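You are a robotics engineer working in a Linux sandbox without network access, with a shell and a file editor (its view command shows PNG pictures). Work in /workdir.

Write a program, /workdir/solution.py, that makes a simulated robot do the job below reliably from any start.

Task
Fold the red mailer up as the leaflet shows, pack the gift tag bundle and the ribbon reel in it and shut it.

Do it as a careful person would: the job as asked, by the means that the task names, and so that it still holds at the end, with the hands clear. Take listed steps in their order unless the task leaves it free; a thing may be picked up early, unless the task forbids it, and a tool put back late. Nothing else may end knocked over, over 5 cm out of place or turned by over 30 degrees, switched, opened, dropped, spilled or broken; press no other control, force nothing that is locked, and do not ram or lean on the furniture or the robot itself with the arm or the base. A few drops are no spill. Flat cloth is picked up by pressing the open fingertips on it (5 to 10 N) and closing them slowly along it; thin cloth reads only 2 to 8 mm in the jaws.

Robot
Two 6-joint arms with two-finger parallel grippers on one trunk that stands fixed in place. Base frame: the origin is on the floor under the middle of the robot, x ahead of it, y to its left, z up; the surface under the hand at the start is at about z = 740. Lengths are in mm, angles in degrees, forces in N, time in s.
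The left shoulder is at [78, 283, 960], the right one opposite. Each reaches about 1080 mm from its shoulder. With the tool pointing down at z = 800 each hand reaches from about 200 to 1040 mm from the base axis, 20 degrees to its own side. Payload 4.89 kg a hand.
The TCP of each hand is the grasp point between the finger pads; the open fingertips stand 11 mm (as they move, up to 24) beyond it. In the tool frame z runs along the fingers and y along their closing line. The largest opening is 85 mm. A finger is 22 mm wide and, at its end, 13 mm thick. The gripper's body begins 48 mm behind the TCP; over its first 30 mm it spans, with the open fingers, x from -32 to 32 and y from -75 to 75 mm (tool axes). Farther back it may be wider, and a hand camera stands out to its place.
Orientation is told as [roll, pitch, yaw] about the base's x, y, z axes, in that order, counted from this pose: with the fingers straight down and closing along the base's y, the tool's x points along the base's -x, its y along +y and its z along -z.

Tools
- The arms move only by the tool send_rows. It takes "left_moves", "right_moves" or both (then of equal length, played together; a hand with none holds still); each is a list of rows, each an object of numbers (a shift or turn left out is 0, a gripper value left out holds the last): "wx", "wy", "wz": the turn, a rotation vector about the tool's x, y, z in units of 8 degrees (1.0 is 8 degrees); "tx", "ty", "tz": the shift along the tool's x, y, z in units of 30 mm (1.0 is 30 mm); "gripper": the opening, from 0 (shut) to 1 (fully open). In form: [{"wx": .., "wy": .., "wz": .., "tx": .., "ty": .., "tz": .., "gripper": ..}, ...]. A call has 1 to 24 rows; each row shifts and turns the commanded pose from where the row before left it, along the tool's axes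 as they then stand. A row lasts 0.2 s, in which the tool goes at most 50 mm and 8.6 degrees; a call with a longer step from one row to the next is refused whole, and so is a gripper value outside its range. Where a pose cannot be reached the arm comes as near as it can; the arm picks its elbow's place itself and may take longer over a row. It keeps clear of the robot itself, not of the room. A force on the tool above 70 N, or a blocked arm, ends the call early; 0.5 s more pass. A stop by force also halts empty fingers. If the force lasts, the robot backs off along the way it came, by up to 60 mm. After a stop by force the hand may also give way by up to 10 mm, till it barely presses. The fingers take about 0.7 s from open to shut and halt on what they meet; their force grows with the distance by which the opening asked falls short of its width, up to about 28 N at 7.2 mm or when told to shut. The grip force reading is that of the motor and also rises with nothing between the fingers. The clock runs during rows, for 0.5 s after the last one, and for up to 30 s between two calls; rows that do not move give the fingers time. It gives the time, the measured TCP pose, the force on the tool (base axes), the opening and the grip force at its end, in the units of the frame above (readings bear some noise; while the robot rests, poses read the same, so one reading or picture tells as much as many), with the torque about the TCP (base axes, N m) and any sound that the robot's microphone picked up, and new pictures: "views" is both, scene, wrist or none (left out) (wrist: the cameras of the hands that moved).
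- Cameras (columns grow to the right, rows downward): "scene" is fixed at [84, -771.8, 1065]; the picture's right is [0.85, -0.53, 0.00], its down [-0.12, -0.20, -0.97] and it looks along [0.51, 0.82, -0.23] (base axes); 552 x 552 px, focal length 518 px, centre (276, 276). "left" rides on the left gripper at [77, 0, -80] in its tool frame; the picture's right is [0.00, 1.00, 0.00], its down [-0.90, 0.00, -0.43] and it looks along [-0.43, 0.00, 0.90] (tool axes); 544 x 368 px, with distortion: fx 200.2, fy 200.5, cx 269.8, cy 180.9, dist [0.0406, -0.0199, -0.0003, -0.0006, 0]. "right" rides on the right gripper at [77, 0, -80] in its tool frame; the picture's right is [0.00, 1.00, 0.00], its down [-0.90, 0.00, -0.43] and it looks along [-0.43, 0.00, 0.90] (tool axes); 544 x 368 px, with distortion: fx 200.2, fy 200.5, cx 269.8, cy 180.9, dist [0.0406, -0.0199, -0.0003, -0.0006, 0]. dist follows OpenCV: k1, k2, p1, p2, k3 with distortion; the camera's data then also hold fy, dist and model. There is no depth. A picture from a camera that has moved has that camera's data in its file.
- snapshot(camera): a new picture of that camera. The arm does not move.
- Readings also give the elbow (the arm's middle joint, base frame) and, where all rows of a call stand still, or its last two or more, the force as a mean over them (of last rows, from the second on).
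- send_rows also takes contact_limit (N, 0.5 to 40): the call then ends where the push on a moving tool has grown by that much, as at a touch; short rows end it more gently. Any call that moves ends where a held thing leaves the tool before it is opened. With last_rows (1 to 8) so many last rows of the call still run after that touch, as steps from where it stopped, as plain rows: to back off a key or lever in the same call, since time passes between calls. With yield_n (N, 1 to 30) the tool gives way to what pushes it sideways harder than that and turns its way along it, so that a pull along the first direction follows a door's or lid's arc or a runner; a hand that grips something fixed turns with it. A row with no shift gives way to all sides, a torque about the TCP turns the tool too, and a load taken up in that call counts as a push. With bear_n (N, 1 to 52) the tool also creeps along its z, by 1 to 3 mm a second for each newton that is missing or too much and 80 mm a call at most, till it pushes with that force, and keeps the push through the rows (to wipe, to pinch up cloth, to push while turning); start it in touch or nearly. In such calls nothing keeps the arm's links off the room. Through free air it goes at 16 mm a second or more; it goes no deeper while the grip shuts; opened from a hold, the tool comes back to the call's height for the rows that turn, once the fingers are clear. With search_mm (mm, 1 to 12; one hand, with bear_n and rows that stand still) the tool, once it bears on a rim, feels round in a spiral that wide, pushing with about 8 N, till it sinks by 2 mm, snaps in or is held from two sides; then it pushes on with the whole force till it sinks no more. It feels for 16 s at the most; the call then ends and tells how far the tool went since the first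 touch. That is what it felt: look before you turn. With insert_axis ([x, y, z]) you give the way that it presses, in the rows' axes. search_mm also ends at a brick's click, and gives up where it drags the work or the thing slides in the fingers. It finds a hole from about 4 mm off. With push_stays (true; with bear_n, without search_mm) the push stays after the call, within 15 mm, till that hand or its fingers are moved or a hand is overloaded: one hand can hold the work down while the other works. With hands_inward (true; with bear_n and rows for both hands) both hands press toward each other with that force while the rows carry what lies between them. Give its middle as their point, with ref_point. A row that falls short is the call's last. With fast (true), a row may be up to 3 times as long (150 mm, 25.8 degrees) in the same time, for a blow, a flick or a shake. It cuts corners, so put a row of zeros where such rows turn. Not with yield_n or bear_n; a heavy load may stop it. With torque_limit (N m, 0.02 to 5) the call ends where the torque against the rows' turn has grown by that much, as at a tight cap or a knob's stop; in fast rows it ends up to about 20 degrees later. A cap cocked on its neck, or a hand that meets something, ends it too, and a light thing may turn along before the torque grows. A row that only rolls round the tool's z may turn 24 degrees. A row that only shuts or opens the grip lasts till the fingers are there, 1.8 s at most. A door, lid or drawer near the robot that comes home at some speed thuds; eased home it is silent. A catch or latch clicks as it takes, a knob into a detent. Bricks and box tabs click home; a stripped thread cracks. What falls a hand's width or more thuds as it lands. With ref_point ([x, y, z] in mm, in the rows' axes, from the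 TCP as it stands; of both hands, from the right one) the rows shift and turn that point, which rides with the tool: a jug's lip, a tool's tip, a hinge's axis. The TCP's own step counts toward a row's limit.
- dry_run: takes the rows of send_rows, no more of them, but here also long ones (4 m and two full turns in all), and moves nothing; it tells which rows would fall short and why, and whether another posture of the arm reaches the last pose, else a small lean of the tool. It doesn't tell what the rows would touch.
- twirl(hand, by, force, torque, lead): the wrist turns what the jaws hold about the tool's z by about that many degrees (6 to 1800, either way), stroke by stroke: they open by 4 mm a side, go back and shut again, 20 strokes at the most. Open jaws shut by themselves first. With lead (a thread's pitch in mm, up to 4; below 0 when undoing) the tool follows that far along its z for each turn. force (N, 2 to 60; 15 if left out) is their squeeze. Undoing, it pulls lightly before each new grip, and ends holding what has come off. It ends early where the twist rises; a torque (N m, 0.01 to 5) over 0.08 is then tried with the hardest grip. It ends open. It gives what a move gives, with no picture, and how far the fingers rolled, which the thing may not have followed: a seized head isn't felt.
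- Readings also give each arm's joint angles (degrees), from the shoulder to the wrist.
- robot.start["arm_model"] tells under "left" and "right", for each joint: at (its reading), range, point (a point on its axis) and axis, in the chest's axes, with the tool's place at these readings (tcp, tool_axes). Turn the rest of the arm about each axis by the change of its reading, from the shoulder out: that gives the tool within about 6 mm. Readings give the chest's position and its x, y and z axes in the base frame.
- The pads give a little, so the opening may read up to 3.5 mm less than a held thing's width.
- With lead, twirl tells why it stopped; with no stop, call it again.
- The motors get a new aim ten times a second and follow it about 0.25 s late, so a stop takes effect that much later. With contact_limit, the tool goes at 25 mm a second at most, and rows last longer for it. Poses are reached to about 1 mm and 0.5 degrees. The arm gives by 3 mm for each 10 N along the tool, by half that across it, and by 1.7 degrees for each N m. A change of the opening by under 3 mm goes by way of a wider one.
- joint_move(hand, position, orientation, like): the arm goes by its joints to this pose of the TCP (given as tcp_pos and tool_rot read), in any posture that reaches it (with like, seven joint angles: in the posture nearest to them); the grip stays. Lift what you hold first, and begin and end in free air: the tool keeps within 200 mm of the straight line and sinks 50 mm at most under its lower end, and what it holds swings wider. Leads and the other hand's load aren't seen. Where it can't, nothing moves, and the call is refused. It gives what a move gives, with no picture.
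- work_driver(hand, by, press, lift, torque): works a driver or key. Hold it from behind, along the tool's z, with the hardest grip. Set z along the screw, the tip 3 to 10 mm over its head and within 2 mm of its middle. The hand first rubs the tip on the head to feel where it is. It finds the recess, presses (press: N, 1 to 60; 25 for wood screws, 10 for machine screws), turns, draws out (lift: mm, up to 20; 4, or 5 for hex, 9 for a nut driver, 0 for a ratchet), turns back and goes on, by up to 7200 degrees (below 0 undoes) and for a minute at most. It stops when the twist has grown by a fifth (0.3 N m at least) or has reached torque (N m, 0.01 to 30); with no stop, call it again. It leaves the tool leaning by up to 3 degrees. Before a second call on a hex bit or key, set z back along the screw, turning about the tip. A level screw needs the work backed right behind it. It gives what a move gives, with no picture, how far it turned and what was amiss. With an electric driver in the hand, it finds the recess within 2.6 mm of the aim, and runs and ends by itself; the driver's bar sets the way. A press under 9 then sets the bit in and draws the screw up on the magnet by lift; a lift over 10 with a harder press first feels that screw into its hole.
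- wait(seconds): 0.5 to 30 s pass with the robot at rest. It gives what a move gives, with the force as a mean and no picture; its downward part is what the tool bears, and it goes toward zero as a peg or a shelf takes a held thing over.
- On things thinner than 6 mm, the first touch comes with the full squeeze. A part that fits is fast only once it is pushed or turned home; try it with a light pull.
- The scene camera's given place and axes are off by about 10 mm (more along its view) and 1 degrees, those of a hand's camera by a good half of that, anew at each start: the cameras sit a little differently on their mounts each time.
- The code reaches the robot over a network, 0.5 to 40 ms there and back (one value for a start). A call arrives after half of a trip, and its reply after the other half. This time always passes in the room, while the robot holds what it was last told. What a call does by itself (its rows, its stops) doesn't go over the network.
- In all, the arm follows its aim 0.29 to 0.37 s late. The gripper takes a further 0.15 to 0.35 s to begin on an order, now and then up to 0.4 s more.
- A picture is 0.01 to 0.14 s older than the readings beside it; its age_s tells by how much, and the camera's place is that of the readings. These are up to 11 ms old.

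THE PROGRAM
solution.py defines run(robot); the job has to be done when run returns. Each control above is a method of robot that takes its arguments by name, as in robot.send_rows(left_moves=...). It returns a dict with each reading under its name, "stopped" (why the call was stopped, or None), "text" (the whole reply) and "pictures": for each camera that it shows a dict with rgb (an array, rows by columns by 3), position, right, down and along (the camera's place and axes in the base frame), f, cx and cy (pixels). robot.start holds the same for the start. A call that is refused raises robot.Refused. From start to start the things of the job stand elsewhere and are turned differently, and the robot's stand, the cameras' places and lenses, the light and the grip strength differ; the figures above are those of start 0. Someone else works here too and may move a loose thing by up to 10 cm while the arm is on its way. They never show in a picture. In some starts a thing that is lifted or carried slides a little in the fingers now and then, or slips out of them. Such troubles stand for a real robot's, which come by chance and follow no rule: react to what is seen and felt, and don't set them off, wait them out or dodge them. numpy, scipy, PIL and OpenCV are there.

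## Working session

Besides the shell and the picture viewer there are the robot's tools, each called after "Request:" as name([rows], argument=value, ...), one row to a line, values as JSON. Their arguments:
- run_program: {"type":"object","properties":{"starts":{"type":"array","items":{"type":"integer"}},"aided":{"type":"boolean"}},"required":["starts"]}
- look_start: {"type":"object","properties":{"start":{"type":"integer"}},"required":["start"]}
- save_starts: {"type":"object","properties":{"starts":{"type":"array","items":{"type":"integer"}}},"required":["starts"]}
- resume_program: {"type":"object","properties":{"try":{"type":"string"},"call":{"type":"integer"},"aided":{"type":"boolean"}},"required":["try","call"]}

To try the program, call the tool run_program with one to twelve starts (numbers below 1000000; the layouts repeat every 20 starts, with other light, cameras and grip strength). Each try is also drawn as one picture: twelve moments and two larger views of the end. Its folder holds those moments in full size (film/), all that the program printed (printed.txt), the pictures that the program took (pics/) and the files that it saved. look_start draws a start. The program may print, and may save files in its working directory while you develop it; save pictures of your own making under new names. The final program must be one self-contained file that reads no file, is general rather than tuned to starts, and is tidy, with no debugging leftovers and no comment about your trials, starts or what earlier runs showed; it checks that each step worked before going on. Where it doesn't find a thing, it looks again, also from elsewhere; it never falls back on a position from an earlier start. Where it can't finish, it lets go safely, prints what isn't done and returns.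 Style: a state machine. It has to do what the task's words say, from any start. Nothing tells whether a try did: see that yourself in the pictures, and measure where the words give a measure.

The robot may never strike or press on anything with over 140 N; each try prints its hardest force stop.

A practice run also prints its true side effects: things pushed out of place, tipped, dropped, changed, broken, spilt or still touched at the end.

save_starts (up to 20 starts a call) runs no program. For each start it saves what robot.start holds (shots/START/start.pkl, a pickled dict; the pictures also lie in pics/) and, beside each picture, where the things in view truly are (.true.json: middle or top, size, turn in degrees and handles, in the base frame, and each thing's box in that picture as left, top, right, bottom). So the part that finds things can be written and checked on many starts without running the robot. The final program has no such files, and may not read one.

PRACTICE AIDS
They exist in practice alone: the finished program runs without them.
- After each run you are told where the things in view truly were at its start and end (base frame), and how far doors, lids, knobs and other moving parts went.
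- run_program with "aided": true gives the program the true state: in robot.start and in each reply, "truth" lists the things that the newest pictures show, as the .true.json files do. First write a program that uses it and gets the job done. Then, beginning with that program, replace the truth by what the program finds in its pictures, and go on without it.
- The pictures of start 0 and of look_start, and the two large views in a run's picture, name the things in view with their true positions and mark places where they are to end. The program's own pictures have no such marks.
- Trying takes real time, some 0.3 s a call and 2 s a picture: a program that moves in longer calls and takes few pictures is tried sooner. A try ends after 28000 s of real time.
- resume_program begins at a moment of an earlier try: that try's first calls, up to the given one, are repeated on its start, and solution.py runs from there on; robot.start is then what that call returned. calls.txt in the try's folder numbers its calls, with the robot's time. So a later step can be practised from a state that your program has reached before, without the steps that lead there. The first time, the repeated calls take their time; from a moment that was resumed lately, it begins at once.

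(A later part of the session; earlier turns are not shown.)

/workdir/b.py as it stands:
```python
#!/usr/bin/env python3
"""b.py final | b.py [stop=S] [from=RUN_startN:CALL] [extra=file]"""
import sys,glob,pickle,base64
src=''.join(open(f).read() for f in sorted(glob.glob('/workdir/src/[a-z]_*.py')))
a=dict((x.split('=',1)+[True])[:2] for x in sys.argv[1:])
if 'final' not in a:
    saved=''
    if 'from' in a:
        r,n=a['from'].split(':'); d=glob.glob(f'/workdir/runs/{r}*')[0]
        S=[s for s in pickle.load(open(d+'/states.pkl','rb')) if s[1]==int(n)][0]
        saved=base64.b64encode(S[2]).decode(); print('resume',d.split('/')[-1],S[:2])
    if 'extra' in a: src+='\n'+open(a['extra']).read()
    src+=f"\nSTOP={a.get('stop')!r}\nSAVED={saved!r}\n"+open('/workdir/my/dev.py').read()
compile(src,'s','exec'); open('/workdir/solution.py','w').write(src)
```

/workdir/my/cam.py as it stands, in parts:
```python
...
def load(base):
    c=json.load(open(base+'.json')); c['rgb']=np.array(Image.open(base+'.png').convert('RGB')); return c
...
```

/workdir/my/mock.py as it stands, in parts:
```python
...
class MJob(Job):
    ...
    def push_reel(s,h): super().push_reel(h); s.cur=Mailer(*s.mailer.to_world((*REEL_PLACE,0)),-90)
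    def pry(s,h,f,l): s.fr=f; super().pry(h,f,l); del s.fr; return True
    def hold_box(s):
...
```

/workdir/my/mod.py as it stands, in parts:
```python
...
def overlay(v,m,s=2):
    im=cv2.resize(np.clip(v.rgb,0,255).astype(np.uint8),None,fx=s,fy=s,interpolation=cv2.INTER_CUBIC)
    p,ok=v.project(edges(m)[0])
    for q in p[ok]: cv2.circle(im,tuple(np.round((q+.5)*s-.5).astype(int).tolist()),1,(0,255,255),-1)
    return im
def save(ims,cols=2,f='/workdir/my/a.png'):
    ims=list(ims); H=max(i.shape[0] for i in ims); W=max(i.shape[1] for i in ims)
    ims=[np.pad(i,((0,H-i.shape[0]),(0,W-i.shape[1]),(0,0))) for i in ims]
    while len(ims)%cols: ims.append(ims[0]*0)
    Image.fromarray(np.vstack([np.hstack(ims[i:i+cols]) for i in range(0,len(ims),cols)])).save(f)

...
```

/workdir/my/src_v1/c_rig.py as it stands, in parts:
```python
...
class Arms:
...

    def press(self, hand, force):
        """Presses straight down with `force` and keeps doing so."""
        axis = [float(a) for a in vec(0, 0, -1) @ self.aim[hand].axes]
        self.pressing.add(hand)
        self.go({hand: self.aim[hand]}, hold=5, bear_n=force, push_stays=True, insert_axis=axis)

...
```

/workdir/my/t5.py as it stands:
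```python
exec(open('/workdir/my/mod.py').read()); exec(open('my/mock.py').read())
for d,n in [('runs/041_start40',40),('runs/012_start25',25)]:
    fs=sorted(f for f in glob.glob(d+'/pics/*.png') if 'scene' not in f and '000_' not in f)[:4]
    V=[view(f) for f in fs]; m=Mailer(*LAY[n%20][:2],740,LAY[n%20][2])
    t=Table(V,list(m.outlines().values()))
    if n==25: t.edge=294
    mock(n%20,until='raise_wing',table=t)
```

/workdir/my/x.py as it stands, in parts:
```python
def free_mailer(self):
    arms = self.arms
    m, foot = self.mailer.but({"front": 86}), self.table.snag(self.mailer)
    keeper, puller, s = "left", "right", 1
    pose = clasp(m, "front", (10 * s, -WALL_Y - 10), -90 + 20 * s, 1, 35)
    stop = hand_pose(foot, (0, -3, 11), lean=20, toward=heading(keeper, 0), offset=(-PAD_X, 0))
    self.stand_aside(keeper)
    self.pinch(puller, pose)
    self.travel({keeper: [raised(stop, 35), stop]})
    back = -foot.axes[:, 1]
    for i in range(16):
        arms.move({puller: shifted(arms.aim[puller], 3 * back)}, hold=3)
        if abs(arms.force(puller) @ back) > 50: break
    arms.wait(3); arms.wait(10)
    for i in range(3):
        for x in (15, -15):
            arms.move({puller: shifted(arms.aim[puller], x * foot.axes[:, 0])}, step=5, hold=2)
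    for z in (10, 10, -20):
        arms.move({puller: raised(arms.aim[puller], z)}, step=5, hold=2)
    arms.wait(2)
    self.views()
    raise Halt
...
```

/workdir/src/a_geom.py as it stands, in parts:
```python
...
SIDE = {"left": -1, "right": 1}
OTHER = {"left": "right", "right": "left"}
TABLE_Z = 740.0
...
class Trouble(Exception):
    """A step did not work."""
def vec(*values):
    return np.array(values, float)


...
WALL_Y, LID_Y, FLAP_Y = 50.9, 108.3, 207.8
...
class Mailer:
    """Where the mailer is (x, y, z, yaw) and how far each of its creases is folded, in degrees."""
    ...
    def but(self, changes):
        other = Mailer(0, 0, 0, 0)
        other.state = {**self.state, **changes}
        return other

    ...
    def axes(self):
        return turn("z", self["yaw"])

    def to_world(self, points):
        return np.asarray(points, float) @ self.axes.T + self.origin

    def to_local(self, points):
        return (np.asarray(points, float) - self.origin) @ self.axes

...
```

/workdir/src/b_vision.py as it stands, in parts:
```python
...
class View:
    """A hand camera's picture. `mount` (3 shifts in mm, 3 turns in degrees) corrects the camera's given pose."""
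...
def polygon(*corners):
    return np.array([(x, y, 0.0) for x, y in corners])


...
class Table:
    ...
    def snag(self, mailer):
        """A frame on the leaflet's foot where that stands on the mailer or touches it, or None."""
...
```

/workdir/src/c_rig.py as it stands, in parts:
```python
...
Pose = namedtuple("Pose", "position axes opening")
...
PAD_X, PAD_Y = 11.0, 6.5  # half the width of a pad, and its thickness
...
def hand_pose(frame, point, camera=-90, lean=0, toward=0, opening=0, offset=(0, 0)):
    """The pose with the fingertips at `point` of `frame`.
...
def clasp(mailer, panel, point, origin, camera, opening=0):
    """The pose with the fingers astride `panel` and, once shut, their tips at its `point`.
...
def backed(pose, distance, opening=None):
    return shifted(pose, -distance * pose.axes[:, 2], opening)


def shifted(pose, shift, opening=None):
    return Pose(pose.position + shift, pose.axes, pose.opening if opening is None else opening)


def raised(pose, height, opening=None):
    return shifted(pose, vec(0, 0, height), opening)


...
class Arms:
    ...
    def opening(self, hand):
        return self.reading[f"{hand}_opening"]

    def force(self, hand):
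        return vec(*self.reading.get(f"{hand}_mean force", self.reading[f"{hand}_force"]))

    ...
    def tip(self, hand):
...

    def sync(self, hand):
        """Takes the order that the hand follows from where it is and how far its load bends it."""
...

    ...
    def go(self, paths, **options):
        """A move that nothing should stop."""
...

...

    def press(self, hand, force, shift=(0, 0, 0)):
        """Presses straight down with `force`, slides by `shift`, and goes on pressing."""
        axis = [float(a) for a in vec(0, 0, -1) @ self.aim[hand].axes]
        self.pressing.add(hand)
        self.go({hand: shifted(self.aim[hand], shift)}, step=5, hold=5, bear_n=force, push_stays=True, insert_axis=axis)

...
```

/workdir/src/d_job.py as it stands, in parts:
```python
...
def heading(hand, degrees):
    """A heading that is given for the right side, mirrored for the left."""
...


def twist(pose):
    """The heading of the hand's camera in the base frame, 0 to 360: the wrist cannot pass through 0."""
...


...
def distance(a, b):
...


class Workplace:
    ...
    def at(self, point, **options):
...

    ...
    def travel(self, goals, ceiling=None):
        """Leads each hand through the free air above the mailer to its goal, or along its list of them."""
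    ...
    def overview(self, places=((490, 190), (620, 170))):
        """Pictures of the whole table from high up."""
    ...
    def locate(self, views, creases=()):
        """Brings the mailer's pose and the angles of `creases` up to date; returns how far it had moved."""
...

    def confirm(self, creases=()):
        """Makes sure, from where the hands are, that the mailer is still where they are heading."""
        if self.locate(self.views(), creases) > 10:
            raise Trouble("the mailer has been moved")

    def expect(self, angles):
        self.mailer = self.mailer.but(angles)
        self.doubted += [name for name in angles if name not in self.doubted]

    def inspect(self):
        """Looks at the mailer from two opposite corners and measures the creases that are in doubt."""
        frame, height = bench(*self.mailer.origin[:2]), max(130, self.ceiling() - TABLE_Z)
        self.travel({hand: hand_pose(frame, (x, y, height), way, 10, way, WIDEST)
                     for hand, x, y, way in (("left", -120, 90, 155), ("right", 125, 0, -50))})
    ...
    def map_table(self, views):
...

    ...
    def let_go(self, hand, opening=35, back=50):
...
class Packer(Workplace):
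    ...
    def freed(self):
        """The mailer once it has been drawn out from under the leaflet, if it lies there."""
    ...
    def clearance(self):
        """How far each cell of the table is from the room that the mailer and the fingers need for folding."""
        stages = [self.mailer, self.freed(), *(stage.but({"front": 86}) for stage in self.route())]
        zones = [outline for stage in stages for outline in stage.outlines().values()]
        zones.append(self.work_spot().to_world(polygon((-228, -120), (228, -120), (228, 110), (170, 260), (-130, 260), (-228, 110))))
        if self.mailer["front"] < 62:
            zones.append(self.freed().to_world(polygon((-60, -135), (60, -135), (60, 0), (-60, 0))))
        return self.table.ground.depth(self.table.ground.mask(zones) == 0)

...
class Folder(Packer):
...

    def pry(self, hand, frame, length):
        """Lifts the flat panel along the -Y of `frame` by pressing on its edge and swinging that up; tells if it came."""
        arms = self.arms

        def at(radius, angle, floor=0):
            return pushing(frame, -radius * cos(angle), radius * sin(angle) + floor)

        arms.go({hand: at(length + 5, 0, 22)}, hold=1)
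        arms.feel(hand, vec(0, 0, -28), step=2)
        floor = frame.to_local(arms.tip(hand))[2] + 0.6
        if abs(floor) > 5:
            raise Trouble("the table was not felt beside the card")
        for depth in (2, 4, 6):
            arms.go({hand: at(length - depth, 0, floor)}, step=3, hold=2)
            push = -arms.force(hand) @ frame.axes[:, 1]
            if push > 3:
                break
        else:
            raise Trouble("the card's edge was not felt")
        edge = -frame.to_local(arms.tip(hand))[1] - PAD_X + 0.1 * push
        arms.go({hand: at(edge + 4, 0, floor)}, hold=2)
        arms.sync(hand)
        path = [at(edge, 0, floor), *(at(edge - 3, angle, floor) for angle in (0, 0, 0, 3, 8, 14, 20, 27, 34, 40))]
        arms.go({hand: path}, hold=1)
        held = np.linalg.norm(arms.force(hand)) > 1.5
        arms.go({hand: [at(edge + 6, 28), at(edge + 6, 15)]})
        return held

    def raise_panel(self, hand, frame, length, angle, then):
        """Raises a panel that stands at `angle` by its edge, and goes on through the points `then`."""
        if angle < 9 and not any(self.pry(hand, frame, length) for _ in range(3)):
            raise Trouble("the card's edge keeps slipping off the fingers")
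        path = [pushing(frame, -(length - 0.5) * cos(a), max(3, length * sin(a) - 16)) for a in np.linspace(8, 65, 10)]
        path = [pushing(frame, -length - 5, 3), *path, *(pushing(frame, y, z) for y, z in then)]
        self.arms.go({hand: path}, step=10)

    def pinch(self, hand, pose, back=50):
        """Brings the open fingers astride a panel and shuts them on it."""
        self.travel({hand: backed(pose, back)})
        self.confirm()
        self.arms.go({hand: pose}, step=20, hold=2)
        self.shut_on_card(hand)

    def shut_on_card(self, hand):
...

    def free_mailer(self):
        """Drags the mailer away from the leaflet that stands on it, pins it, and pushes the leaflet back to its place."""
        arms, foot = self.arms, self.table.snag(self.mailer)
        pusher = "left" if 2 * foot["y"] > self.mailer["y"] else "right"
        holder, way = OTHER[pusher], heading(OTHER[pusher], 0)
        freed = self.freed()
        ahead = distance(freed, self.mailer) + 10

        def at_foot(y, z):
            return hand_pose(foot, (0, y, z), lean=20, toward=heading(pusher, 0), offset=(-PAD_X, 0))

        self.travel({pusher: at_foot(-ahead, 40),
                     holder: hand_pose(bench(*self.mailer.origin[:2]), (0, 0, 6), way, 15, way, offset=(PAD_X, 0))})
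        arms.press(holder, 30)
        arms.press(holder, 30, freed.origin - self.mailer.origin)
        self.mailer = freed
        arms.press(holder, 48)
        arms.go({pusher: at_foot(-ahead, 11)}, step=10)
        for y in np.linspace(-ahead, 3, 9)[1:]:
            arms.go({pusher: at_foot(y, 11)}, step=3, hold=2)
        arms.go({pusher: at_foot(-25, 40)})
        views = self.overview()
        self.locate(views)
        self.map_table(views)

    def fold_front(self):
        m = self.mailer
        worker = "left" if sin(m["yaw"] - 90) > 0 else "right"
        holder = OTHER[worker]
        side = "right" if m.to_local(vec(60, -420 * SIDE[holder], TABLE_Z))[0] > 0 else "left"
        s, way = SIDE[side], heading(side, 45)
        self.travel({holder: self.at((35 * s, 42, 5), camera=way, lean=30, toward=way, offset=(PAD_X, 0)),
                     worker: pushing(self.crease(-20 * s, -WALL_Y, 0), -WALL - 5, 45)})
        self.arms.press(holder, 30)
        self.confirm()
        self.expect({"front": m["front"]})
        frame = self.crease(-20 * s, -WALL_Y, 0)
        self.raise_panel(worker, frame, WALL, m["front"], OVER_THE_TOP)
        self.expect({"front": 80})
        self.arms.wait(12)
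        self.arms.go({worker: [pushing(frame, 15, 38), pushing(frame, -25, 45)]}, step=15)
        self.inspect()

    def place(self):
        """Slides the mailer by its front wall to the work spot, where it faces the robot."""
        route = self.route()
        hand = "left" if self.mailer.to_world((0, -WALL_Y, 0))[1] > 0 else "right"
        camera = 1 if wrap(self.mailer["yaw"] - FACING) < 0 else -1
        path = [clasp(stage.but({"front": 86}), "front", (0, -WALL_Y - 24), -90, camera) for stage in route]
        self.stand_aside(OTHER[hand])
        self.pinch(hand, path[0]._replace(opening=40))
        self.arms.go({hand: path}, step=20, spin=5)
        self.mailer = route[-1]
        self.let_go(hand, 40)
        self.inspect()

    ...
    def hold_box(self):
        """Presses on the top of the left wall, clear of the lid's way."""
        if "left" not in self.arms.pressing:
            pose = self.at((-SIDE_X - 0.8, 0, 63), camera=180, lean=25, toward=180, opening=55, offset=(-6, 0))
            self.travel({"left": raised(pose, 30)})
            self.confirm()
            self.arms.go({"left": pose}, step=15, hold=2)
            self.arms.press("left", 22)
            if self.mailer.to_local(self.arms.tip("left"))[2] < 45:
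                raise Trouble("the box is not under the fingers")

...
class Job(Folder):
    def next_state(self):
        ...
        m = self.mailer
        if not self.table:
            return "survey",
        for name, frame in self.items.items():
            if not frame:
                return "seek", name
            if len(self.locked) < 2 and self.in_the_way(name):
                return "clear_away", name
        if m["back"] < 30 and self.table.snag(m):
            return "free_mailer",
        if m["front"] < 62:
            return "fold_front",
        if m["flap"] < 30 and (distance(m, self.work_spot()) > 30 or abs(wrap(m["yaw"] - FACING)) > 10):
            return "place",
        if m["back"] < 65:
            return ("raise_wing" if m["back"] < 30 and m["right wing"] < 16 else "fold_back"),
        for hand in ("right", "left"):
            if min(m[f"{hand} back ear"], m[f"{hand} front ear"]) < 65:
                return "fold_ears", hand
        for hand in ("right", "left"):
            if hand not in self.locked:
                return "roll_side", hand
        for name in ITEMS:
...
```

```bash
cd /workdir; ./L 046 48 | cut -c1-130 | sed 's/free_mailer//'
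```

```text
#48 104s grip<shut_on_card R(10,-51,11.3)o2
#49 108s travel< L(2,222,9.7)o0
#50 109s  R(10,-52,11.3)o2 M[680, 228, 741, -99, 0]
#51 111s  R(10,-52,11.1)o2 F(-0.4,3.7,0.3) M[678, 228, 741, -99, 0]
#52 112s  R(10,-52,11.9)o2 F(-0.4,6.9,0.2)
#53 114s  R(11,-52,11.8)o2 F(-0.4,9.6,0.1) M[676, 228, 742, -99, 0]
#54 115s  R(10,-52,12.6)o2 F(-0.6,13.1,-0.3)
#55 117s  R(10,-52,12.3)o2 F(-0.9,18.0,0.1) M[673, 227, 742, -99, 0]
#56 118s  R(10,-52,13.0)o2 F(-1.5,22.5,-0.4) front=84
#57 120s  R(11,-53,13.1)o2 F(-1.4,25.6,-0.2) M[671, 228, 743, -99, 0]
#58 121s  R(10,-52,14.0)o2 F(-1.9,29.4,-0.3)
#59 123s  R(11,-53,13.9)o2 F(-2.0,32.3,-0.2) front=82 M[668, 228, 744, -99, 0]
#60 124s  R(11,-54,14.3)o4 F(-2.2,35.1,-0.3)
#61 126s  R(11,-55,14.8)o5 F(-2.5,38.2,-0.2) front=78 M[666, 228, 745, -99, 0]
#62 127s  R(11,-55,14.9)o6 F(-3.1,40.8,-0.5) front=76
#63 129s  R(10,-57,15.5)o8 F(-2.7,42.6,-0.6) front=73 M[664, 228, 745, -99, 1]
#64 130s  R(10,-59,15.4)o11 F(-3.4,44.0,-0.9) front=70
#65 132s  R(11,-61,15.6)o14 F(-3.6,45.5,-0.8) front=65
#66 135s wait< L(1,231,10.2)o0 F(2.3,-41.5,12.1) R(11,-61,15.3)o14 F(-2.9,44.2,-0.5) M[662, 228, 746, -99, 1]
#67 146s wait< L(1,233,10.3)o0 F(2.4,-41.7,12.0) R(10,-60,15.2)o13 F(-2.8,42.3,-0.6) front=68 M[660, 228, 746, -99, 1]
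#68 147s  R(10,-60,15.8)o14 F(-6.6,42.8,-0.7) M[659, 217, 746, -97, 1]
#69 149s  R(11,-59,14.8)o12 F(-0.7,40.6,-0.3) M[659, 228, 745, -99, 0]
#70 151s  R(10,-59,16.2)o13 F(-6.5,42.4,-0.4) M[658, 218, 746, -97, 1]
#71 152s  R(11,-58,14.9)o12 F(-0.8,40.0,-0.3) front=70 M[659, 228, 745, -99, 0]
#72 154s  R(10,-59,16.2)o13 F(-6.4,42.7,-0.4) M[657, 217, 746, -97, 1]
#73 156s  R(10,-58,14.9)o11 F(-0.7,39.4,-0.3) M[658, 228, 745, -99, 0]
#74 157s  R(10,-58,23.6)o11 F(-2.3,40.2,-1.5) M[658, 228, 752, -99, 2]
#75 159s  R(10,-58,33.1)o11 F(-2.3,40.9,-3.2) front=67 flap=2 M[658, 228, 760, -99, 4]
#76 161s  R(11,-57,15.5)o10 F(-2.1,39.2,-0.4) front=72 flap=-2 M[658, 229, 745, -99, 0]
#77 163s wait< L(1,236,10.5)o0 F(1.9,-40.7,11.6) R(10,-57,15.5)o10 F(-2.3,39.0,-0.3)
TRUE front=72 flap=-2
```

```bash
cd /workdir; python3 - <<'E'
s=open('src/d_job.py').read()
def rep(a,b,n=1):
    global s
    assert s.count(a)==n,(a,s.count(a)); s=s.replace(a,b)
a=s.index("    def free_mailer(self):"); b=s.index("    def fold_front(self):")
s=s[:a]+s[b:]
rep('''    def place(self):''','''    def free_mailer(self):
        """Draws the mailer, with a steady pull, out from under the leaflet, which the other hand keeps in its place."""
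        arms, m, foot = self.arms, self.mailer.but({"front": 86}), self.table.snag(self.mailer)
        keeper = "left" if 2 * foot["y"] > m["y"] else "right"
        puller, way = OTHER[keeper], -foot.axes[:, 1]
        s = 1 if m.to_local(vec(60, -420 * SIDE[puller], TABLE_Z))[0] > 0 else -1
        stop = hand_pose(foot, (0, -2, 11), lean=20, toward=heading(keeper, 0), offset=(-PAD_X, 0))
        self.travel({keeper: [raised(stop, 35), stop]})
        self.pinch(puller, min((clasp(m, "front", (10 * s, -WALL_Y - 10), -90 + 20 * s, camera, 35) for camera in (1, -1)),
                               key=lambda pose: abs(twist(pose) - 180)))
        goal = arms.tip(puller) @ way + distance(self.freed(), self.mailer)
        self.mailer = self.freed()
        self.expect({"front": 80})
        for _ in range(120):
            pull, left = -arms.force(puller) @ way, goal - arms.tip(puller) @ way
            if left < 1 or arms.opening(puller) > 25:
                break
            stride = np.clip(0.4 * (42 - pull), -2, 12)
            arms.go({puller: shifted(arms.aim[puller], stride * way)}, step=4, hold=2 if pull < 35 else 15)
        arms.sync(puller)
        arms.go({puller: arms.pose(puller)._replace(opening=0)}, step=4)
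        self.let_go(puller)
        views = self.overview()
        self.locate(views, self.doubted)
        self.map_table(views)

    def place(self):''')
rep("stages = [self.mailer, self.freed(), *(stage","stages = [self.mailer, *(stage")
rep("zones.append(self.freed().to_world(polygon((-60, -135)","zones.append(self.mailer.to_world(polygon((-60, -135)")
rep('''        if m["back"] < 30 and self.table.snag(m):
            return "free_mailer",
        if m["front"] < 62:
            return "fold_front",
''','''        if m["front"] < 62:
            return "fold_front",
        if m["back"] < 30 and self.table.snag(m):
            return "free_mailer",
''')
rep('''    def confirm(self, creases=()):
        """Makes sure, from where the hands are, that the mailer is still where they are heading."""
        if self.locate(self.views(), creases) > 10:
            raise Trouble("the mailer has been moved")
''','''    def confirm(self, creases=()):
        """Makes sure, from where the hands are, that the mailer is still about where they are heading."""
        if self.locate(self.views(), creases) > 22:
            raise Trouble("the mailer has been moved")

    def approach(self, hand, pose, back):
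        """Brings a hand to a pose on the mailer, with a last look from `back` mm short of it."""
        before = self.mailer
        self.travel({hand: backed(pose, back)})
        self.confirm()
        pose = Pose(self.mailer.to_world(before.to_local(pose.position)), self.mailer.axes @ before.axes.T @ pose.axes, pose.opening)
        self.arms.go({hand: [backed(pose, back), pose]}, step=20, hold=2)
''')
rep('''        self.travel({hand: backed(pose, back)})
        self.confirm()
        self.arms.go({hand: pose}, step=20, hold=2)
        self.shut_on_card(hand)''','''        self.approach(hand, pose, back)
        self.shut_on_card(hand)''')
rep('''            self.travel({"left": raised(pose, 30)})
            self.confirm()
            self.arms.go({"left": pose}, step=15, hold=2)
''','''            self.approach("left", pose, 30)
''')
rep("def pry(self, hand, frame, length):","def pry(self, hand, frame, length, bite):")
rep("at(edge - 3, angle, floor)","at(edge - bite, angle, floor)")
rep("self.pry(hand, frame, length) for _ in range(3))","self.pry(hand, frame, length, bite) for bite in (3, 4.5, 4))")
open('src/d_job.py','w').write(s)
s=open('src/c_rig.py').read()
rep('''    def press(self, hand, force, shift=(0, 0, 0)):
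        """Presses straight down with `force`, slides by `shift`, and goes on pressing."""''','''    def press(self, hand, force):
        """Presses straight down with `force` and keeps doing so."""''')
rep("self.go({hand: shifted(self.aim[hand], shift)}, step=5, hold=5, bear_n=force,","self.go({hand: self.aim[hand]}, hold=5, bear_n=force,")
open('src/c_rig.py','w').write(s)
E
sed -i 's/def pry(s,h,f,l): s.fr=f; super().pry(h,f,l)/def pry(s,h,f,l,b): s.fr=f; super().pry(h,f,l,b)/' my/mock.py; timeout 500 python3 my/t5.py; ./b.py
```

```text
0 (680, 227, -99)  bundle>[480, 320] bundle>[480, 320] bundle>[480, 320] bundle>[480, 320] bundle>[480, 320] bundle>[480, 320] bundle>[480, 320] bundle>[480, 320] bundle>[480, 320] bundle>[480, 320] bundle>[480, 320] bundle>[480, 320] bundle>[480, 320] bundle>[480, 320] bundle>[480, 320] bundle>[480, 320] bundle>[480, 320] bundle>[480, 320] bundle>[480, 320] bundle>[480, 320] bundle>[480, 320] bundle>[480, 320] bundle>[480, 320] bundle>[480, 320] bundle>[480, 320] bundle>[480, 320] bundle>[480, 320] bundle>[480, 320] bundle>[480, 320] bundle>[480, 320] | 
5 (514, -97, -88)  bundle>[532, 300] | free_mailer/free_mailer:rleaf=-10pad free_mailer/overview:rleaf=13pad
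```

Request:
run_program(starts=[60,65,71,78], aided=true)

```text
start 60: the program ran to its end; ended at 903 s after 370 calls; force stops 0; side effects: none; picture: runs/047_start60/film.png
truly, at the start (base frame, mm): red mailer middle [680.0, 227.0, 742.0], turned -99.0 degrees; gift tag bundle middle [520.0, 401.0, 748.0], turned 109.0 degrees; red mailer inside top [684.0, 227.0, 743.0], turned -99.0 degrees; ribbon reel middle [642.0, -355.0, 749.0], turned 62.0 degrees; red mailer left front ear middle [618.0, 338.0, 742.0], turned to -0.0 degrees (shut 90.0, open 0.0); red mailer left outer wall middle [697.0, 335.0, 742.0], turned to -0.0 degrees (shut 90.0, open 0.0); red mailer left wall top middle [701.0, 366.0, 742.0], turned to -0.0 degrees (shut 90.0, open 0.0); red mailer left inner wall middle [706.0, 396.0, 742.0], turned to -0.0 degrees (shut 90.0, open 0.0); red mailer front wall middle [602.0, 239.0, 741.0], turned to 0.0 degrees (shut 90.0, open 0.0); red mailer right inner wall middle [654.0, 59.0, 742.0], turned to -0.0 degrees (shut 90.0, open 0.0); red mailer left back ear middle [772.0, 315.0, 743.0], turned to 0.0 degrees (shut 90.0, open 0.0); red mailer right wall top middle [659.0, 89.0, 742.0], turned to -0.0 degrees (shut 90.0, open 0.0); red mailer right front ear middle [588.0, 140.0, 741.0], turned to 0.1 degrees (shut 90.0, open 0.0); red mailer right outer wall middle [663.0, 119.0, 742.0], turned to -0.0 degrees (shut 90.0, open 0.0); red mailer back wall middle [759.0, 215.0, 742.0], turned to 0.1 degrees (shut 90.0, open 0.0); red mailer right back ear middle [742.0, 116.0, 742.0], turned to -0.0 degrees (shut 90.0, open 0.0)
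truly, at the end (base frame, mm): red mailer right wall top middle [539.0, -78.0, 798.0], turned to 85.6 degrees (shut 90.0, open 0.0); red mailer left wall top middle [539.0, 80.0, 798.0], turned to 86.3 degrees (shut 90.0, open 0.0); red mailer right lid wing middle [539.0, -70.0, 775.0], turned to 95.6 degrees (shut 90.0, open 0.0); red mailer right outer wall middle [539.0, -80.0, 770.0], turned to 89.5 degrees (shut 90.0, open 0.0); red mailer right inner wall middle [539.0, -75.0, 771.0], turned to 93.7 degrees (shut 90.0, open 0.0); red mailer lid middle [539.0, 1.0, 796.0], turned to 91.1 degrees (shut 90.0, open 0.0); red mailer left lid wing middle [539.0, 72.0, 775.0], turned to 94.6 degrees (shut 90.0, open 0.0); red mailer left outer wall middle [539.0, 82.0, 770.0], turned to 89.5 degrees (shut 90.0, open 0.0); red mailer left inner wall middle [539.0, 77.0, 771.0], turned to 93.0 degrees (shut 90.0, open 0.0); red mailer left front ear middle [508.0, 79.0, 769.0], turned to 89.9 degrees (shut 90.0, open 0.0); red mailer back wall middle [590.0, 1.0, 770.0], turned to 91.2 degrees (shut 90.0, open 0.0); red mailer tuck flap middle [490.0, 1.0, 768.0], turned to 88.3 degrees (shut 90.0, open 0.0); red mailer front wall middle [486.0, 1.0, 769.0], turned to 85.9 degrees (shut 90.0, open 0.0); mailer leaflet middle [987.0, 41.0, 873.0], turned -99.0 degrees
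truly, parts that move: red mailer left front ear turns from 90 (shut) to 0 (open) degrees: -0 at the start, -11.2 to 165.1 on the way, 89.9 at the end; red mailer left outer wall turns from 90 (shut) to 0 (open) degrees: -0 at the start, -1.4 to 91.8 on the way, 89.5 at the end; red mailer left wall top turns from 90 (shut) to 0 (open) degrees: -0 at the start, -1.1 to 88 on the way, 86.3 at the end; red mailer left inner wall turns from 90 (shut) to 0 (open) degrees: -0 at the start, -0 to 155.9 on the way, 93 at the end; red mailer front wall turns from 90 (shut) to 0 (open) degrees: 0 at the start, -0.1 to 144.9 on the way, 85.9 at the end; red mailer right inner wall turns from 90 (shut) to 0 (open) degrees: -0 at the start, -0 to 156 on the way, 93.7 at the end; red mailer left back ear turns from 90 (shut) to 0 (open) degrees: 0 at the start, -18 to 153.4 on the way, 89.5 at the end; red mailer right wall top turns from 90 (shut) to 0 (open) degrees: -0 at the start, -0 to 87.8 on the way, 85.6 at the end
The mailer is packed and shut.

start 65: the program ran to its end; ended at 883 s after 397 calls; force stops 0; side effects: none; picture: runs/047_start65/film.png
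truly, at the start (base frame, mm): red mailer middle [516.0, -96.0, 741.0], turned -88.0 degrees; gift tag bundle middle [454.0, 215.0, 748.0], turned -24.0 degrees; red mailer inside top [520.0, -96.0, 742.0], turned -88.0 degrees; ribbon reel middle [391.0, -355.0, 749.0], turned 78.0 degrees; red mailer left lid wing middle [671.0, 4.0, 742.0], turned to -0.0 degrees (shut 90.0, open 0.0); red mailer left back ear middle [590.0, 7.0, 742.0], turned to -0.0 degrees (shut 90.0, open 0.0); red mailer left inner wall middle [509.0, 74.0, 741.0], turned to 0.3 degrees (shut 90.0, open 0.0); red mailer left wall top middle [510.0, 44.0, 741.0], turned to 0.2 degrees (shut 90.0, open 0.0); red mailer left outer wall middle [511.0, 13.0, 742.0], turned to -0.7 degrees (shut 90.0, open 0.0); red mailer lid middle [674.0, -90.0, 742.0], turned to 0.7 degrees (shut 90.0, open 0.0); red mailer back wall middle [595.0, -93.0, 741.0], turned to -0.1 degrees (shut 90.0, open 0.0); red mailer tuck flap middle [749.0, -87.0, 744.0], turned to 1.9 degrees (shut 90.0, open 0.0); red mailer left front ear middle [434.0, 1.0, 742.0], turned to -0.0 degrees (shut 90.0, open 0.0); mailer leaflet middle [849.0, -128.0, 873.0], turned -82.0 degrees; red mailer right inner wall middle [523.0, -267.0, 741.0], turned to 0.0 degrees (shut 90.0, open 0.0); red mailer right lid wing middle [679.0, -183.0, 741.0], turned to -0.0 degrees (shut 90.0, open 0.0)
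truly, at the end (base frame, mm): red mailer right wall top middle [363.0, -76.0, 798.0], turned to 86.8 degrees (shut 90.0, open 0.0); red mailer left wall top middle [373.0, 82.0, 798.0], turned to 87.7 degrees (shut 90.0, open 0.0); red mailer right lid wing middle [369.0, -69.0, 775.0], turned to 93.3 degrees (shut 90.0, open 0.0); red mailer right outer wall middle [362.0, -78.0, 770.0], turned to 89.5 degrees (shut 90.0, open 0.0); red mailer right inner wall middle [363.0, -73.0, 771.0], turned to 92.5 degrees (shut 90.0, open 0.0); red mailer left back ear middle [404.0, 79.0, 770.0], turned to 89.4 degrees (shut 90.0, open 0.0); red mailer lid middle [374.0, 2.0, 796.0], turned to 97.8 degrees (shut 90.0, open 0.0); red mailer left lid wing middle [378.0, 73.0, 775.0], turned to 94.3 degrees (shut 90.0, open 0.0); red mailer left outer wall middle [373.0, 84.0, 770.0], turned to 89.5 degrees (shut 90.0, open 0.0); red mailer left inner wall middle [373.0, 79.0, 770.0], turned to 91.6 degrees (shut 90.0, open 0.0); red mailer left front ear middle [342.0, 83.0, 769.0], turned to 89.4 degrees (shut 90.0, open 0.0); red mailer back wall middle [421.0, -1.0, 769.0], turned to 84.6 degrees (shut 90.0, open 0.0); red mailer tuck flap middle [322.0, 6.0, 768.0], turned to 81.0 degrees (shut 90.0, open 0.0); red mailer front wall middle [315.0, 6.0, 769.0], turned to 86.0 degrees (shut 90.0, open 0.0)
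truly, parts that move: red mailer left lid wing turns from 90 (shut) to 0 (open) degrees: -0 at the start, -0 to 160.4 on the way, 94.3 at the end; red mailer left back ear turns from 90 (shut) to 0 (open) degrees: -0 at the start, -13.1 to 146.9 on the way, 89.4 at the end; red mailer left inner wall turns from 90 (shut) to 0 (open) degrees: 0.3 at the start, 0.3 to 155.9 on the way, 91.6 at the end; red mailer left wall top turns from 90 (shut) to 0 (open) degrees: 0.2 at the start, -1.1 to 89.4 on the way, 87.7 at the end; red mailer left outer wall turns from 90 (shut) to 0 (open) degrees: -0.7 at the start, -0.8 to 90.5 on the way, 89.5 at the end; red mailer lid turns from 90 (shut) to 0 (open) degrees: 0.7 at the start, -18.6 to 97.8 on the way, 97.8 at the end; red mailer back wall turns from 90 (shut) to 0 (open) degrees: -0.1 at the start, -0.1 to 105.5 on the way, 84.6 at the end; red mailer tuck flap turns from 90 (shut) to 0 (open) degrees: 1.9 at the start, 0 to 92.8 on the way, 81 at the end
The mailer is packed and shut.

start 71: the program ran to its end; ended at 774 s after 337 calls; force stops 0; side effects: none; picture: runs/047_start71/film.png
truly, at the start (base frame, mm): red mailer middle [485.0, -163.0, 741.0], turned -96.0 degrees; gift tag bundle middle [565.0, 97.0, 748.0], turned -63.0 degrees; red mailer inside top [489.0, -164.0, 742.0], turned -96.0 degrees; ribbon reel middle [396.0, -442.0, 749.0], turned 45.0 degrees; red mailer right inner wall middle [468.0, -333.0, 741.0], turned to -0.0 degrees (shut 90.0, open 0.0); red mailer right wall top middle [471.0, -303.0, 741.0], turned to -0.0 degrees (shut 90.0, open 0.0); village card middle [510.0, -740.0, 796.0], turned -90.0 degrees; red mailer right outer wall middle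 [474.0, -272.0, 741.0], turned to -0.0 degrees (shut 90.0, open 0.0); snow card middle [558.0, -740.0, 796.0], turned -90.0 degrees; red mailer left inner wall middle [502.0, 6.0, 741.0], turned to -0.0 degrees (shut 90.0, open 0.0); red mailer right back ear middle [552.0, -271.0, 741.0], turned to 0.0 degrees (shut 90.0, open 0.0); red mailer left wall top middle [499.0, -24.0, 741.0], turned to -0.0 degrees (shut 90.0, open 0.0); red mailer right front ear middle [397.0, -255.0, 741.0], turned to -0.0 degrees (shut 90.0, open 0.0); red mailer left back ear middle [572.0, -71.0, 741.0], turned to 0.0 degrees (shut 90.0, open 0.0); red mailer left outer wall middle [496.0, -54.0, 741.0], turned to -0.0 degrees (shut 90.0, open 0.0); mountain card middle [606.0, -740.0, 796.0], turned -90.0 degrees
truly, at the end (base frame, mm): red mailer right wall top middle [397.0, -79.0, 798.0], turned to 86.7 degrees (shut 90.0, open 0.0); red mailer left wall top middle [391.0, 79.0, 798.0], turned to 87.7 degrees (shut 90.0, open 0.0); red mailer right lid wing middle [397.0, -70.0, 775.0], turned to 96.4 degrees (shut 90.0, open 0.0); red mailer right outer wall middle [397.0, -81.0, 770.0], turned to 89.5 degrees (shut 90.0, open 0.0); red mailer right inner wall middle [397.0, -76.0, 771.0], turned to 92.6 degrees (shut 90.0, open 0.0); red mailer right front ear middle [366.0, -80.0, 769.0], turned to 89.4 degrees (shut 90.0, open 0.0); red mailer lid middle [394.0, 0.0, 796.0], turned to 91.8 degrees (shut 90.0, open 0.0); red mailer left lid wing middle [391.0, 71.0, 775.0], turned to 92.8 degrees (shut 90.0, open 0.0); red mailer left outer wall middle [391.0, 81.0, 770.0], turned to 89.5 degrees (shut 90.0, open 0.0); red mailer left inner wall middle [391.0, 76.0,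 770.0], turned to 91.6 degrees (shut 90.0, open 0.0); red mailer tuck flap middle [345.0, -2.0, 768.0], turned to 87.7 degrees (shut 90.0, open 0.0); red mailer front wall middle [341.0, -2.0, 769.0], turned to 86.0 degrees (shut 90.0, open 0.0); red mailer back wall middle [444.0, 2.0, 770.0], turned to 90.6 degrees (shut 90.0, open 0.0); red mailer left front ear middle [360.0, 77.0, 769.0], turned to 89.5 degrees (shut 90.0, open 0.0)
truly, parts that move: red mailer right inner wall turns from 90 (shut) to 0 (open) degrees: -0 at the start, -0 to 155.9 on the way, 92.6 at the end; red mailer right wall top turns from 90 (shut) to 0 (open) degrees: -0 at the start, -0.2 to 89.1 on the way, 86.7 at the end; red mailer right outer wall turns from 90 (shut) to 0 (open) degrees: -0 at the start, -0 to 90.4 on the way, 89.5 at the end; red mailer left inner wall turns from 90 (shut) to 0 (open) degrees: -0 at the start, -0 to 156 on the way, 91.6 at the end; red mailer right back ear turns from 90 (shut) to 0 (open) degrees: 0 at the start, -14.3 to 146.2 on the way, 89.4 at the end; red mailer left wall top turns from 90 (shut) to 0 (open) degrees: -0 at the start, -1.1 to 89.3 on the way, 87.7 at the end; red mailer right front ear turns from 90 (shut) to 0 (open) degrees: -0 at the start, -12.3 to 163.2 on the way, 89.4 at the end; red mailer left back ear turns from 90 (shut) to 0 (open) degrees: 0 at the start, -14.3 to 152.6 on the way, 89.4 at the end
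The mailer is packed and shut.

start 78: the program ran to its end; ended at 808 s after 394 calls; force stops 1, the hardest at 73 N; side effects: none; picture: runs/047_start78/film.png
truly, at the start (base frame, mm): red mailer middle [515.0, 26.0, 741.0], turned -136.0 degrees; gift tag bundle middle [422.0, 458.0, 748.0], turned -63.0 degrees; red mailer inside top [518.0, 23.0, 742.0], turned -136.0 degrees; ribbon reel middle [567.0, -308.0, 749.0], turned 93.0 degrees; red mailer tuck flap middle [678.0, -141.0, 741.0], turned to -0.0 degrees (shut 90.0, open 0.0); red mailer right lid wing middle [559.0, -154.0, 741.0], turned to 0.0 degrees (shut 90.0, open 0.0); red mailer lid middle [625.0, -87.0, 741.0], turned to -0.0 degrees (shut 90.0, open 0.0); red mailer right back ear middle [497.0, -100.0, 741.0], turned to 0.0 degrees (shut 90.0, open 0.0); red mailer back wall middle [571.0, -31.0, 741.0], turned to -0.0 degrees (shut 90.0, open 0.0); red mailer left lid wing middle [693.0, -23.0, 741.0], turned to 0.0 degrees (shut 90.0, open 0.0); red mailer left front ear middle [533.0, 152.0, 741.0], turned to -0.0 degrees (shut 90.0, open 0.0); red mailer left inner wall middle [637.0, 145.0, 741.0], turned to -0.0 degrees (shut 90.0, open 0.0); mountain card middle [656.0, -540.0, 796.0], turned -90.0 degrees; snow card middle [608.0, -540.0, 796.0], turned -90.0 degrees; backing card middle [704.0, -540.0, 796.0], turned -90.0 degrees; mailer leaflet middle [824.0, 229.0, 873.0], turned -90.0 degrees
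truly, at the end (base frame, mm): red mailer middle [338.0, 32.0, 790.0], turned -59.0 degrees; gift tag bundle middle [422.0, 458.0, 748.0], turned -63.0 degrees; red mailer inside top [340.0, 33.0, 786.0], turned -59.0 degrees; ribbon reel middle [567.0, -308.0, 749.0], turned 93.0 degrees; red mailer right front ear middle [394.0, -24.0, 828.0], turned to 94.4 degrees (shut 90.0, open 0.0); red mailer right inner wall middle [445.0, -42.0, 805.0], turned to 87.8 degrees (shut 90.0, open 0.0); red mailer right wall top middle [432.0, -66.0, 798.0], turned to 5.2 degrees (shut 90.0, open 0.0); red mailer right outer wall middle [405.0, -51.0, 794.0], turned to 30.1 degrees (shut 90.0, open 0.0); red mailer front wall middle [349.0, 38.0, 849.0], turned to 85.6 degrees (shut 90.0, open 0.0); red mailer right back ear middle [413.0, -13.0, 763.0], turned to 92.7 degrees (shut 90.0, open 0.0); red mailer right lid wing middle [491.0, 16.0, 749.0], turned to 21.4 degrees (shut 90.0, open 0.0); red mailer tuck flap middle [506.0, 134.0, 741.0], turned to -0.1 degrees (shut 90.0, open 0.0); red mailer left front ear middle [304.0, 120.0, 833.0], turned to 47.5 degrees (shut 90.0, open 0.0); red mailer back wall middle [375.0, 54.0, 741.0], turned to 74.1 degrees (shut 90.0, open 0.0); red mailer lid middle [442.0, 95.0, 741.0], turned to -0.0 degrees (shut 90.0, open 0.0); red mailer left lid wing middle [394.0, 175.0, 741.0], turned to 0.8 degrees (shut 90.0, open 0.0)
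truly, parts that move: red mailer tuck flap turns from 90 (shut) to 0 (open) degrees: -0 at the start, -1 to 0.3 on the way, -0.1 at the end; red mailer right lid wing turns from 90 (shut) to 0 (open) degrees: 0 at the start, 0 to 51 on the way, 21.4 at the end; red mailer lid turns from 90 (shut) to 0 (open) degrees: -0 at the start, -4 to 5.4 on the way, -0 at the end; red mailer right back ear turns from 90 (shut) to 0 (open) degrees: 0 at the start, -14.3 to 158 on the way, 92.7 at the end; red mailer back wall turns from 90 (shut) to 0 (open) degrees: -0 at the start, -0.1 to 145.2 on the way, 74.1 at the end; red mailer left lid wing turns from 90 (shut) to 0 (open) degrees: 0 at the start, 0 to 0.8 on the way, 0.8 at the end; red mailer left front ear turns from 90 (shut) to 0 (open) degrees: -0 at the start, -13.7 to 88.4 on the way, 47.5 at the end; red mailer left inner wall turns from 90 (shut) to 0 (open) degrees: -0 at the start, -0.1 to 155.9 on the way, 22.1 at the end
roll_side left: the mailer does not look as it should
free_mailer: the mailer has been moved
free_mailer: the mailer has been moved
free_mailer: the mailer has been moved
recover: the mailer does not look as it should
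recover: the mailer does not look as it should
recover: the mailer does not look as it should
free_mailer: the arm was stopped: stopped in row 10 (right hand): the force on the tool passed its limit at 73 N (the readings are from after the stop
recover: the mailer does not look as it should
recover: the mailer does not look as it should
place: the mailer has been moved
place: the mailer has been moved
place: the mailer has been moved
place: the mailer has been moved
Not done: place and the steps after it.
```

```bash
cd /workdir; ./S 047 520 | grep -v '^---' | cut -c1-520 | head -6; ./L 047_start78 0 400 | grep -n '==' | head -12 | tr '\n' ' '
```

```text
survey@0 clear_away bundle@12 fold_front@25 free_mailer@42 place@81 raise_wing@95 fold_back@111 fold_ears_r@135 fold_ears_l@154 roll_side_r@173 roll_side_l@218 pack reel@258 pack bundle@282 fold_wing_r@301 fold_wing_l@318 crease_flap@334 lower_lid@347 tuck_flap@353 !! The mailer is packed and shut. TRUE LFE=90 LO=90 LT=86 LI=93 front=86 RI=94 LBE=90 RT=86 RFE=89 RO=90 back=91 RBE=90 RW=96 LW=95 lid=91 flap=88 

survey@0 clear_away bundle@12 fold_front@25 free_mailer@49 clear_away reel@71 place@85 raise_wing@97 fold_back@112 fold_ears_r@136 fold_ears_l@155 roll_side_r@174 roll_side_r@221 roll_side_l@245 pack reel@286 pack bundle@310 fold_wing_r@328 fold_wing_l@345 crease_flap@361 lower_lid@374 tuck_flap@380 !! The mailer is packed and shut. TRUE LW=94 LBE=89 LI=92 LT=88 LO=90 lid=98 back=84 flap=81 LFE=89 RI=92 RW=93 front=86 RO=90 RFE=89 RT=87 RBE=89 

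survey@0 clear_away bundle@12 fold_front@25 place@48 raise_wing@60 fold_back@76 fold_ears_r@100 fold_ears_l@119 roll_side_r@138 roll_side_l@185 pack reel@225 pack bundle@250 fold_wing_r@268 fold_wing_l@285 crease_flap@301 lower_lid@314 tuck_flap@320 !! The mailer is packed and shut. TRUE RI=93 RT=87 RO=90 LI=92 RBE=89 LT=88 RFE=89 LBE=89 LO=90 back=91 front=86 lid=92 LFE=90 RW=96 LW=93 flap=88 

1:== survey at call 0 9:== seek bundle at call 12 20:== fold_front at call 24 36:== place at call 41 48:== raise_wing at call 54 63:== fold_back at call 70 86:== fold_ears right at call 94 104:== fold_ears left at call 113 122:== roll_side right at call 132 165:== roll_side left at call 177 206:== recover at call 219 214:== free_mailer at call 228 
```

```bash
cd /workdir; n=$(grep -m1 '== roll_side right' runs/047_start78/log.txt | awk '{print $NF}'); ./L 047_start78 $((n+1)) $((n+62)) | grep -vE 'pry<|feel<' | cut -c1-165 | sed 's/<roll_side//'
```

```text
#133 332s travel<approach L(-61,-55,74.7)o35
   locate #135 moved 0.3 share 1.00 err(0.6,1.3,-0.0) LFE:84/46
#136 334s approach<pinch L(-42,-51,32.4)o35
#137 336s grip<shut_on_card L(-40,-53,31.3)o2 M[430, -8, 741, -89, 0]
#138 340s travel<crease_inner R(217,-29,46.2)o0
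   locate #140 moved 2.9 share 1.00 err(-0.0,0.8,0.6) LFE:84/46
#147 356s raise_panel<crease_inner R(115,-28,8.5)o0 F(-0.6,0.2,1.3) RI=156 RT=16
#148 358s raise_panel<crease_inner R(115,-28,8.5)o0 F(-0.4,0.2,1.5)
#149 360s crease_inner R(182,-26,76.3)o0 RI=87 RT=4
#150 364s travel<lift_outer R(139,-9,28.4)o36
#151 366s grip<shut_on_card R(140,-8,27.1)o2 RI=91
#152 370s lift_outer R(129,-10,50.8)o2 F(-0.7,1.5,-0.5) RI=82 RO=23
#153 372s grip<let_go R(130,-10,52.6)o30
#154 372s let_go<lift_outer R(114,-10,93.7)o30 F(-1.9,0.2,0.5)
#155 376s travel<turn_side_in R(139,-1,36.2)o85
#156 379s turn_side_in R(52,-5,72.6)o85 RO=84
#157 381s turn_side_in R(65,-4,63.2)o50 RBE=93
#158 386s turn_side_in R(77,-4,27.2)o10 F(-5.2,-1.9,3.4) RBE=90 RI=128 RT=46 RO=90 RFE=90
#159 387s click_tab R(75,-1,26.6)o14 F(-3.5,0.7,-0.6) STOP:stopped in row 4 (right hand): the held thing left the tool; the commanded pose is now the measu
#160 388s click_tab R(75,3,25.1)o12 STOP:stopped in row 4 (right hand): the held thing left the tool; the commanded pose is now the measured one RI=130 RT=
#161 390s click_tab R(77,10,26.0)o11 F(0.2,1.7,-0.5) STOP:stopped in row 5 (right hand): the held thing left the tool; the commanded pose is now the measur
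#162 392s click_tab R(77,24,22.7)o10 F(-1.7,-1.9,3.2) RT=47 M[436, -9, 741, -87, 0]
#163 394s grip<click_tab L(-42,-55,33.0)o35 back=79
#164 396s click_tab R(79,25,21.4)o6 RT=53 M[437, -7, 742, -88, 1]
#165 398s click_tab R(79,24,21.1)o6 F(0.4,-0.2,9.4) RI=125 RT=55
#166 400s click_tab R(78,25,18.1)o6 F(1.4,0.1,17.4)
#167 401s click_tab R(79,25,16.6)o6 F(0.6,2.3,30.5) RI=121 RT=59
#168 403s click_tab R(78,24,15.8)o6 F(2.2,1.9,35.5) back=81 RI=114 RT=66
#169 404s click_tab R(78,24,15.3)o6 F(2.0,2.9,40.9) RI=107 RT=73
#170 406s click_tab R(79,23,14.0)o6 F(1.6,1.7,46.2) RI=95 RT=86
#171 407s click_tab R(79,23,13.7)o6 F(3.7,0.8,50.5) [heard: click] back=83 RI=92 RT=88
#172 409s click_tab R(79,23,20.0)o6 M[439, -6, 746, -88, 2]
#173 410s grip<click_tab R(78,22,20.6)o26 lid=-0 M[438, -6, 741, -88, 0]
#174 411s click_tab L(-63,-61,76.9)o35 R(79,-26,71.1)o26
#175 415s travel<inspect L(-116,88,245.2)o85 R(127,-11,243.4)o85 front=84
   locate #177 moved 8.7 share 1.00 err(0.1,1.3,-0.2) LFE:84/46 RFE:95/89 RT:92/87
== roll_side left at call 177
#178 419s travel<approach R(63,-58,73.2)o35
   locate #180 moved 0.8 share 0.99 err(-0.3,1.0,-0.1) LFE:84/46 RFE:95/89
#181 422s approach<pinch R(40,-50,32.4)o35
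#182 423s grip<shut_on_card R(40,-53,31.4)o2 front=86 M[441, -6, 741, -88, 0]
#183 426s travel<crease_inner L(-215,-35,42.9)o0
   locate #185 moved 4.4 share 1.00 err(-0.7,0.7,0.2) LFE:84/46 RFE:95/89
#192 444s raise_panel<crease_inner L(-114,-30,6.7)o0 F(0.4,0.9,1.8) LFE=83 LI=156 LT=19
#193 446s raise_panel<crease_inner L(-114,-30,6.7)o0 F(0.7,0.3,1.4)
#194 447s crease_inner L(-182,-27,75.2)o0 LFE=47 LI=87 LT=7
```

```bash
cd /workdir; ./L 047_start78 114 132 | cut -c1-150 | sed 's/<fold_ears//'; cat > my/t6.py <<'E'
exec(open('/workdir/my/mod.py').read()); import pickle
ims=[]
L=[l for l in pickle.load(open(f'runs/047_start78/log.pkl','rb')) if l['n']==132][0]
for h,p in L['views']:
    v=View(h,p,L['mounts'][h]); m=Mailer(0,0,0,0).but(L['after']); ims.append(overlay(v,m,1))
save(ims,2)
E
python3 my/t6.py
```

```text
#114 280s travel<approach R(64,-53,72.6)o35
   locate #116 moved 0.7 share 1.00 err(0.3,1.1,0.7) 
#117 283s approach<pinch R(43,-52,33.5)o35
#118 284s grip<shut_on_card R(42,-53,32.5)o2 M[429, 0, 741, -89, 0]
#119 288s travel<sweep L(-109,86,10.4)o0
#120 293s sweep L(-77,21,18.3)o0 back=81 LBE=118
#121 295s sweep L(-57,29,18.8)o0 F(-1.1,-0.1,0.8) back=78 LBE=154
#122 301s wait<sweep L(-56,29,18.7)o0 R(43,-53,32.6)o2
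#123 304s sweep L(-112,-1,68.3)o0 LBE=90
#124 308s travel<sweep L(-108,-82,33.4)o0
#125 312s sweep L(-90,-53,30.4)o0 F(-39.3,-7.0,8.0) LFE=80 front=92 M[433, -33, 741, -104, 0]
#126 318s wait<sweep L(-90,-53,30.4)o0 F(-37.7,-8.2,7.6) R(34,-50,32.3)o7 F(35.6,8.6,0.9)
#127 320s sweep L(-112,-41,86.9)o0 F(-0.3,1.1,-1.0) LFE=46 front=86 M[428, -9, 742, -89, 0]
#128 322s grip<let_go R(34,-53,33.9)o35
#129 323s let_go R(57,-56,78.4)o35
#130 328s travel<inspect L(-128,95,239.4)o85 R(118,-6,244.9)o85
   locate #132 moved 9.7 share 1.00 err(0.2,1.7,-0.1) LFE:84/46
== roll_side right at call 132
```

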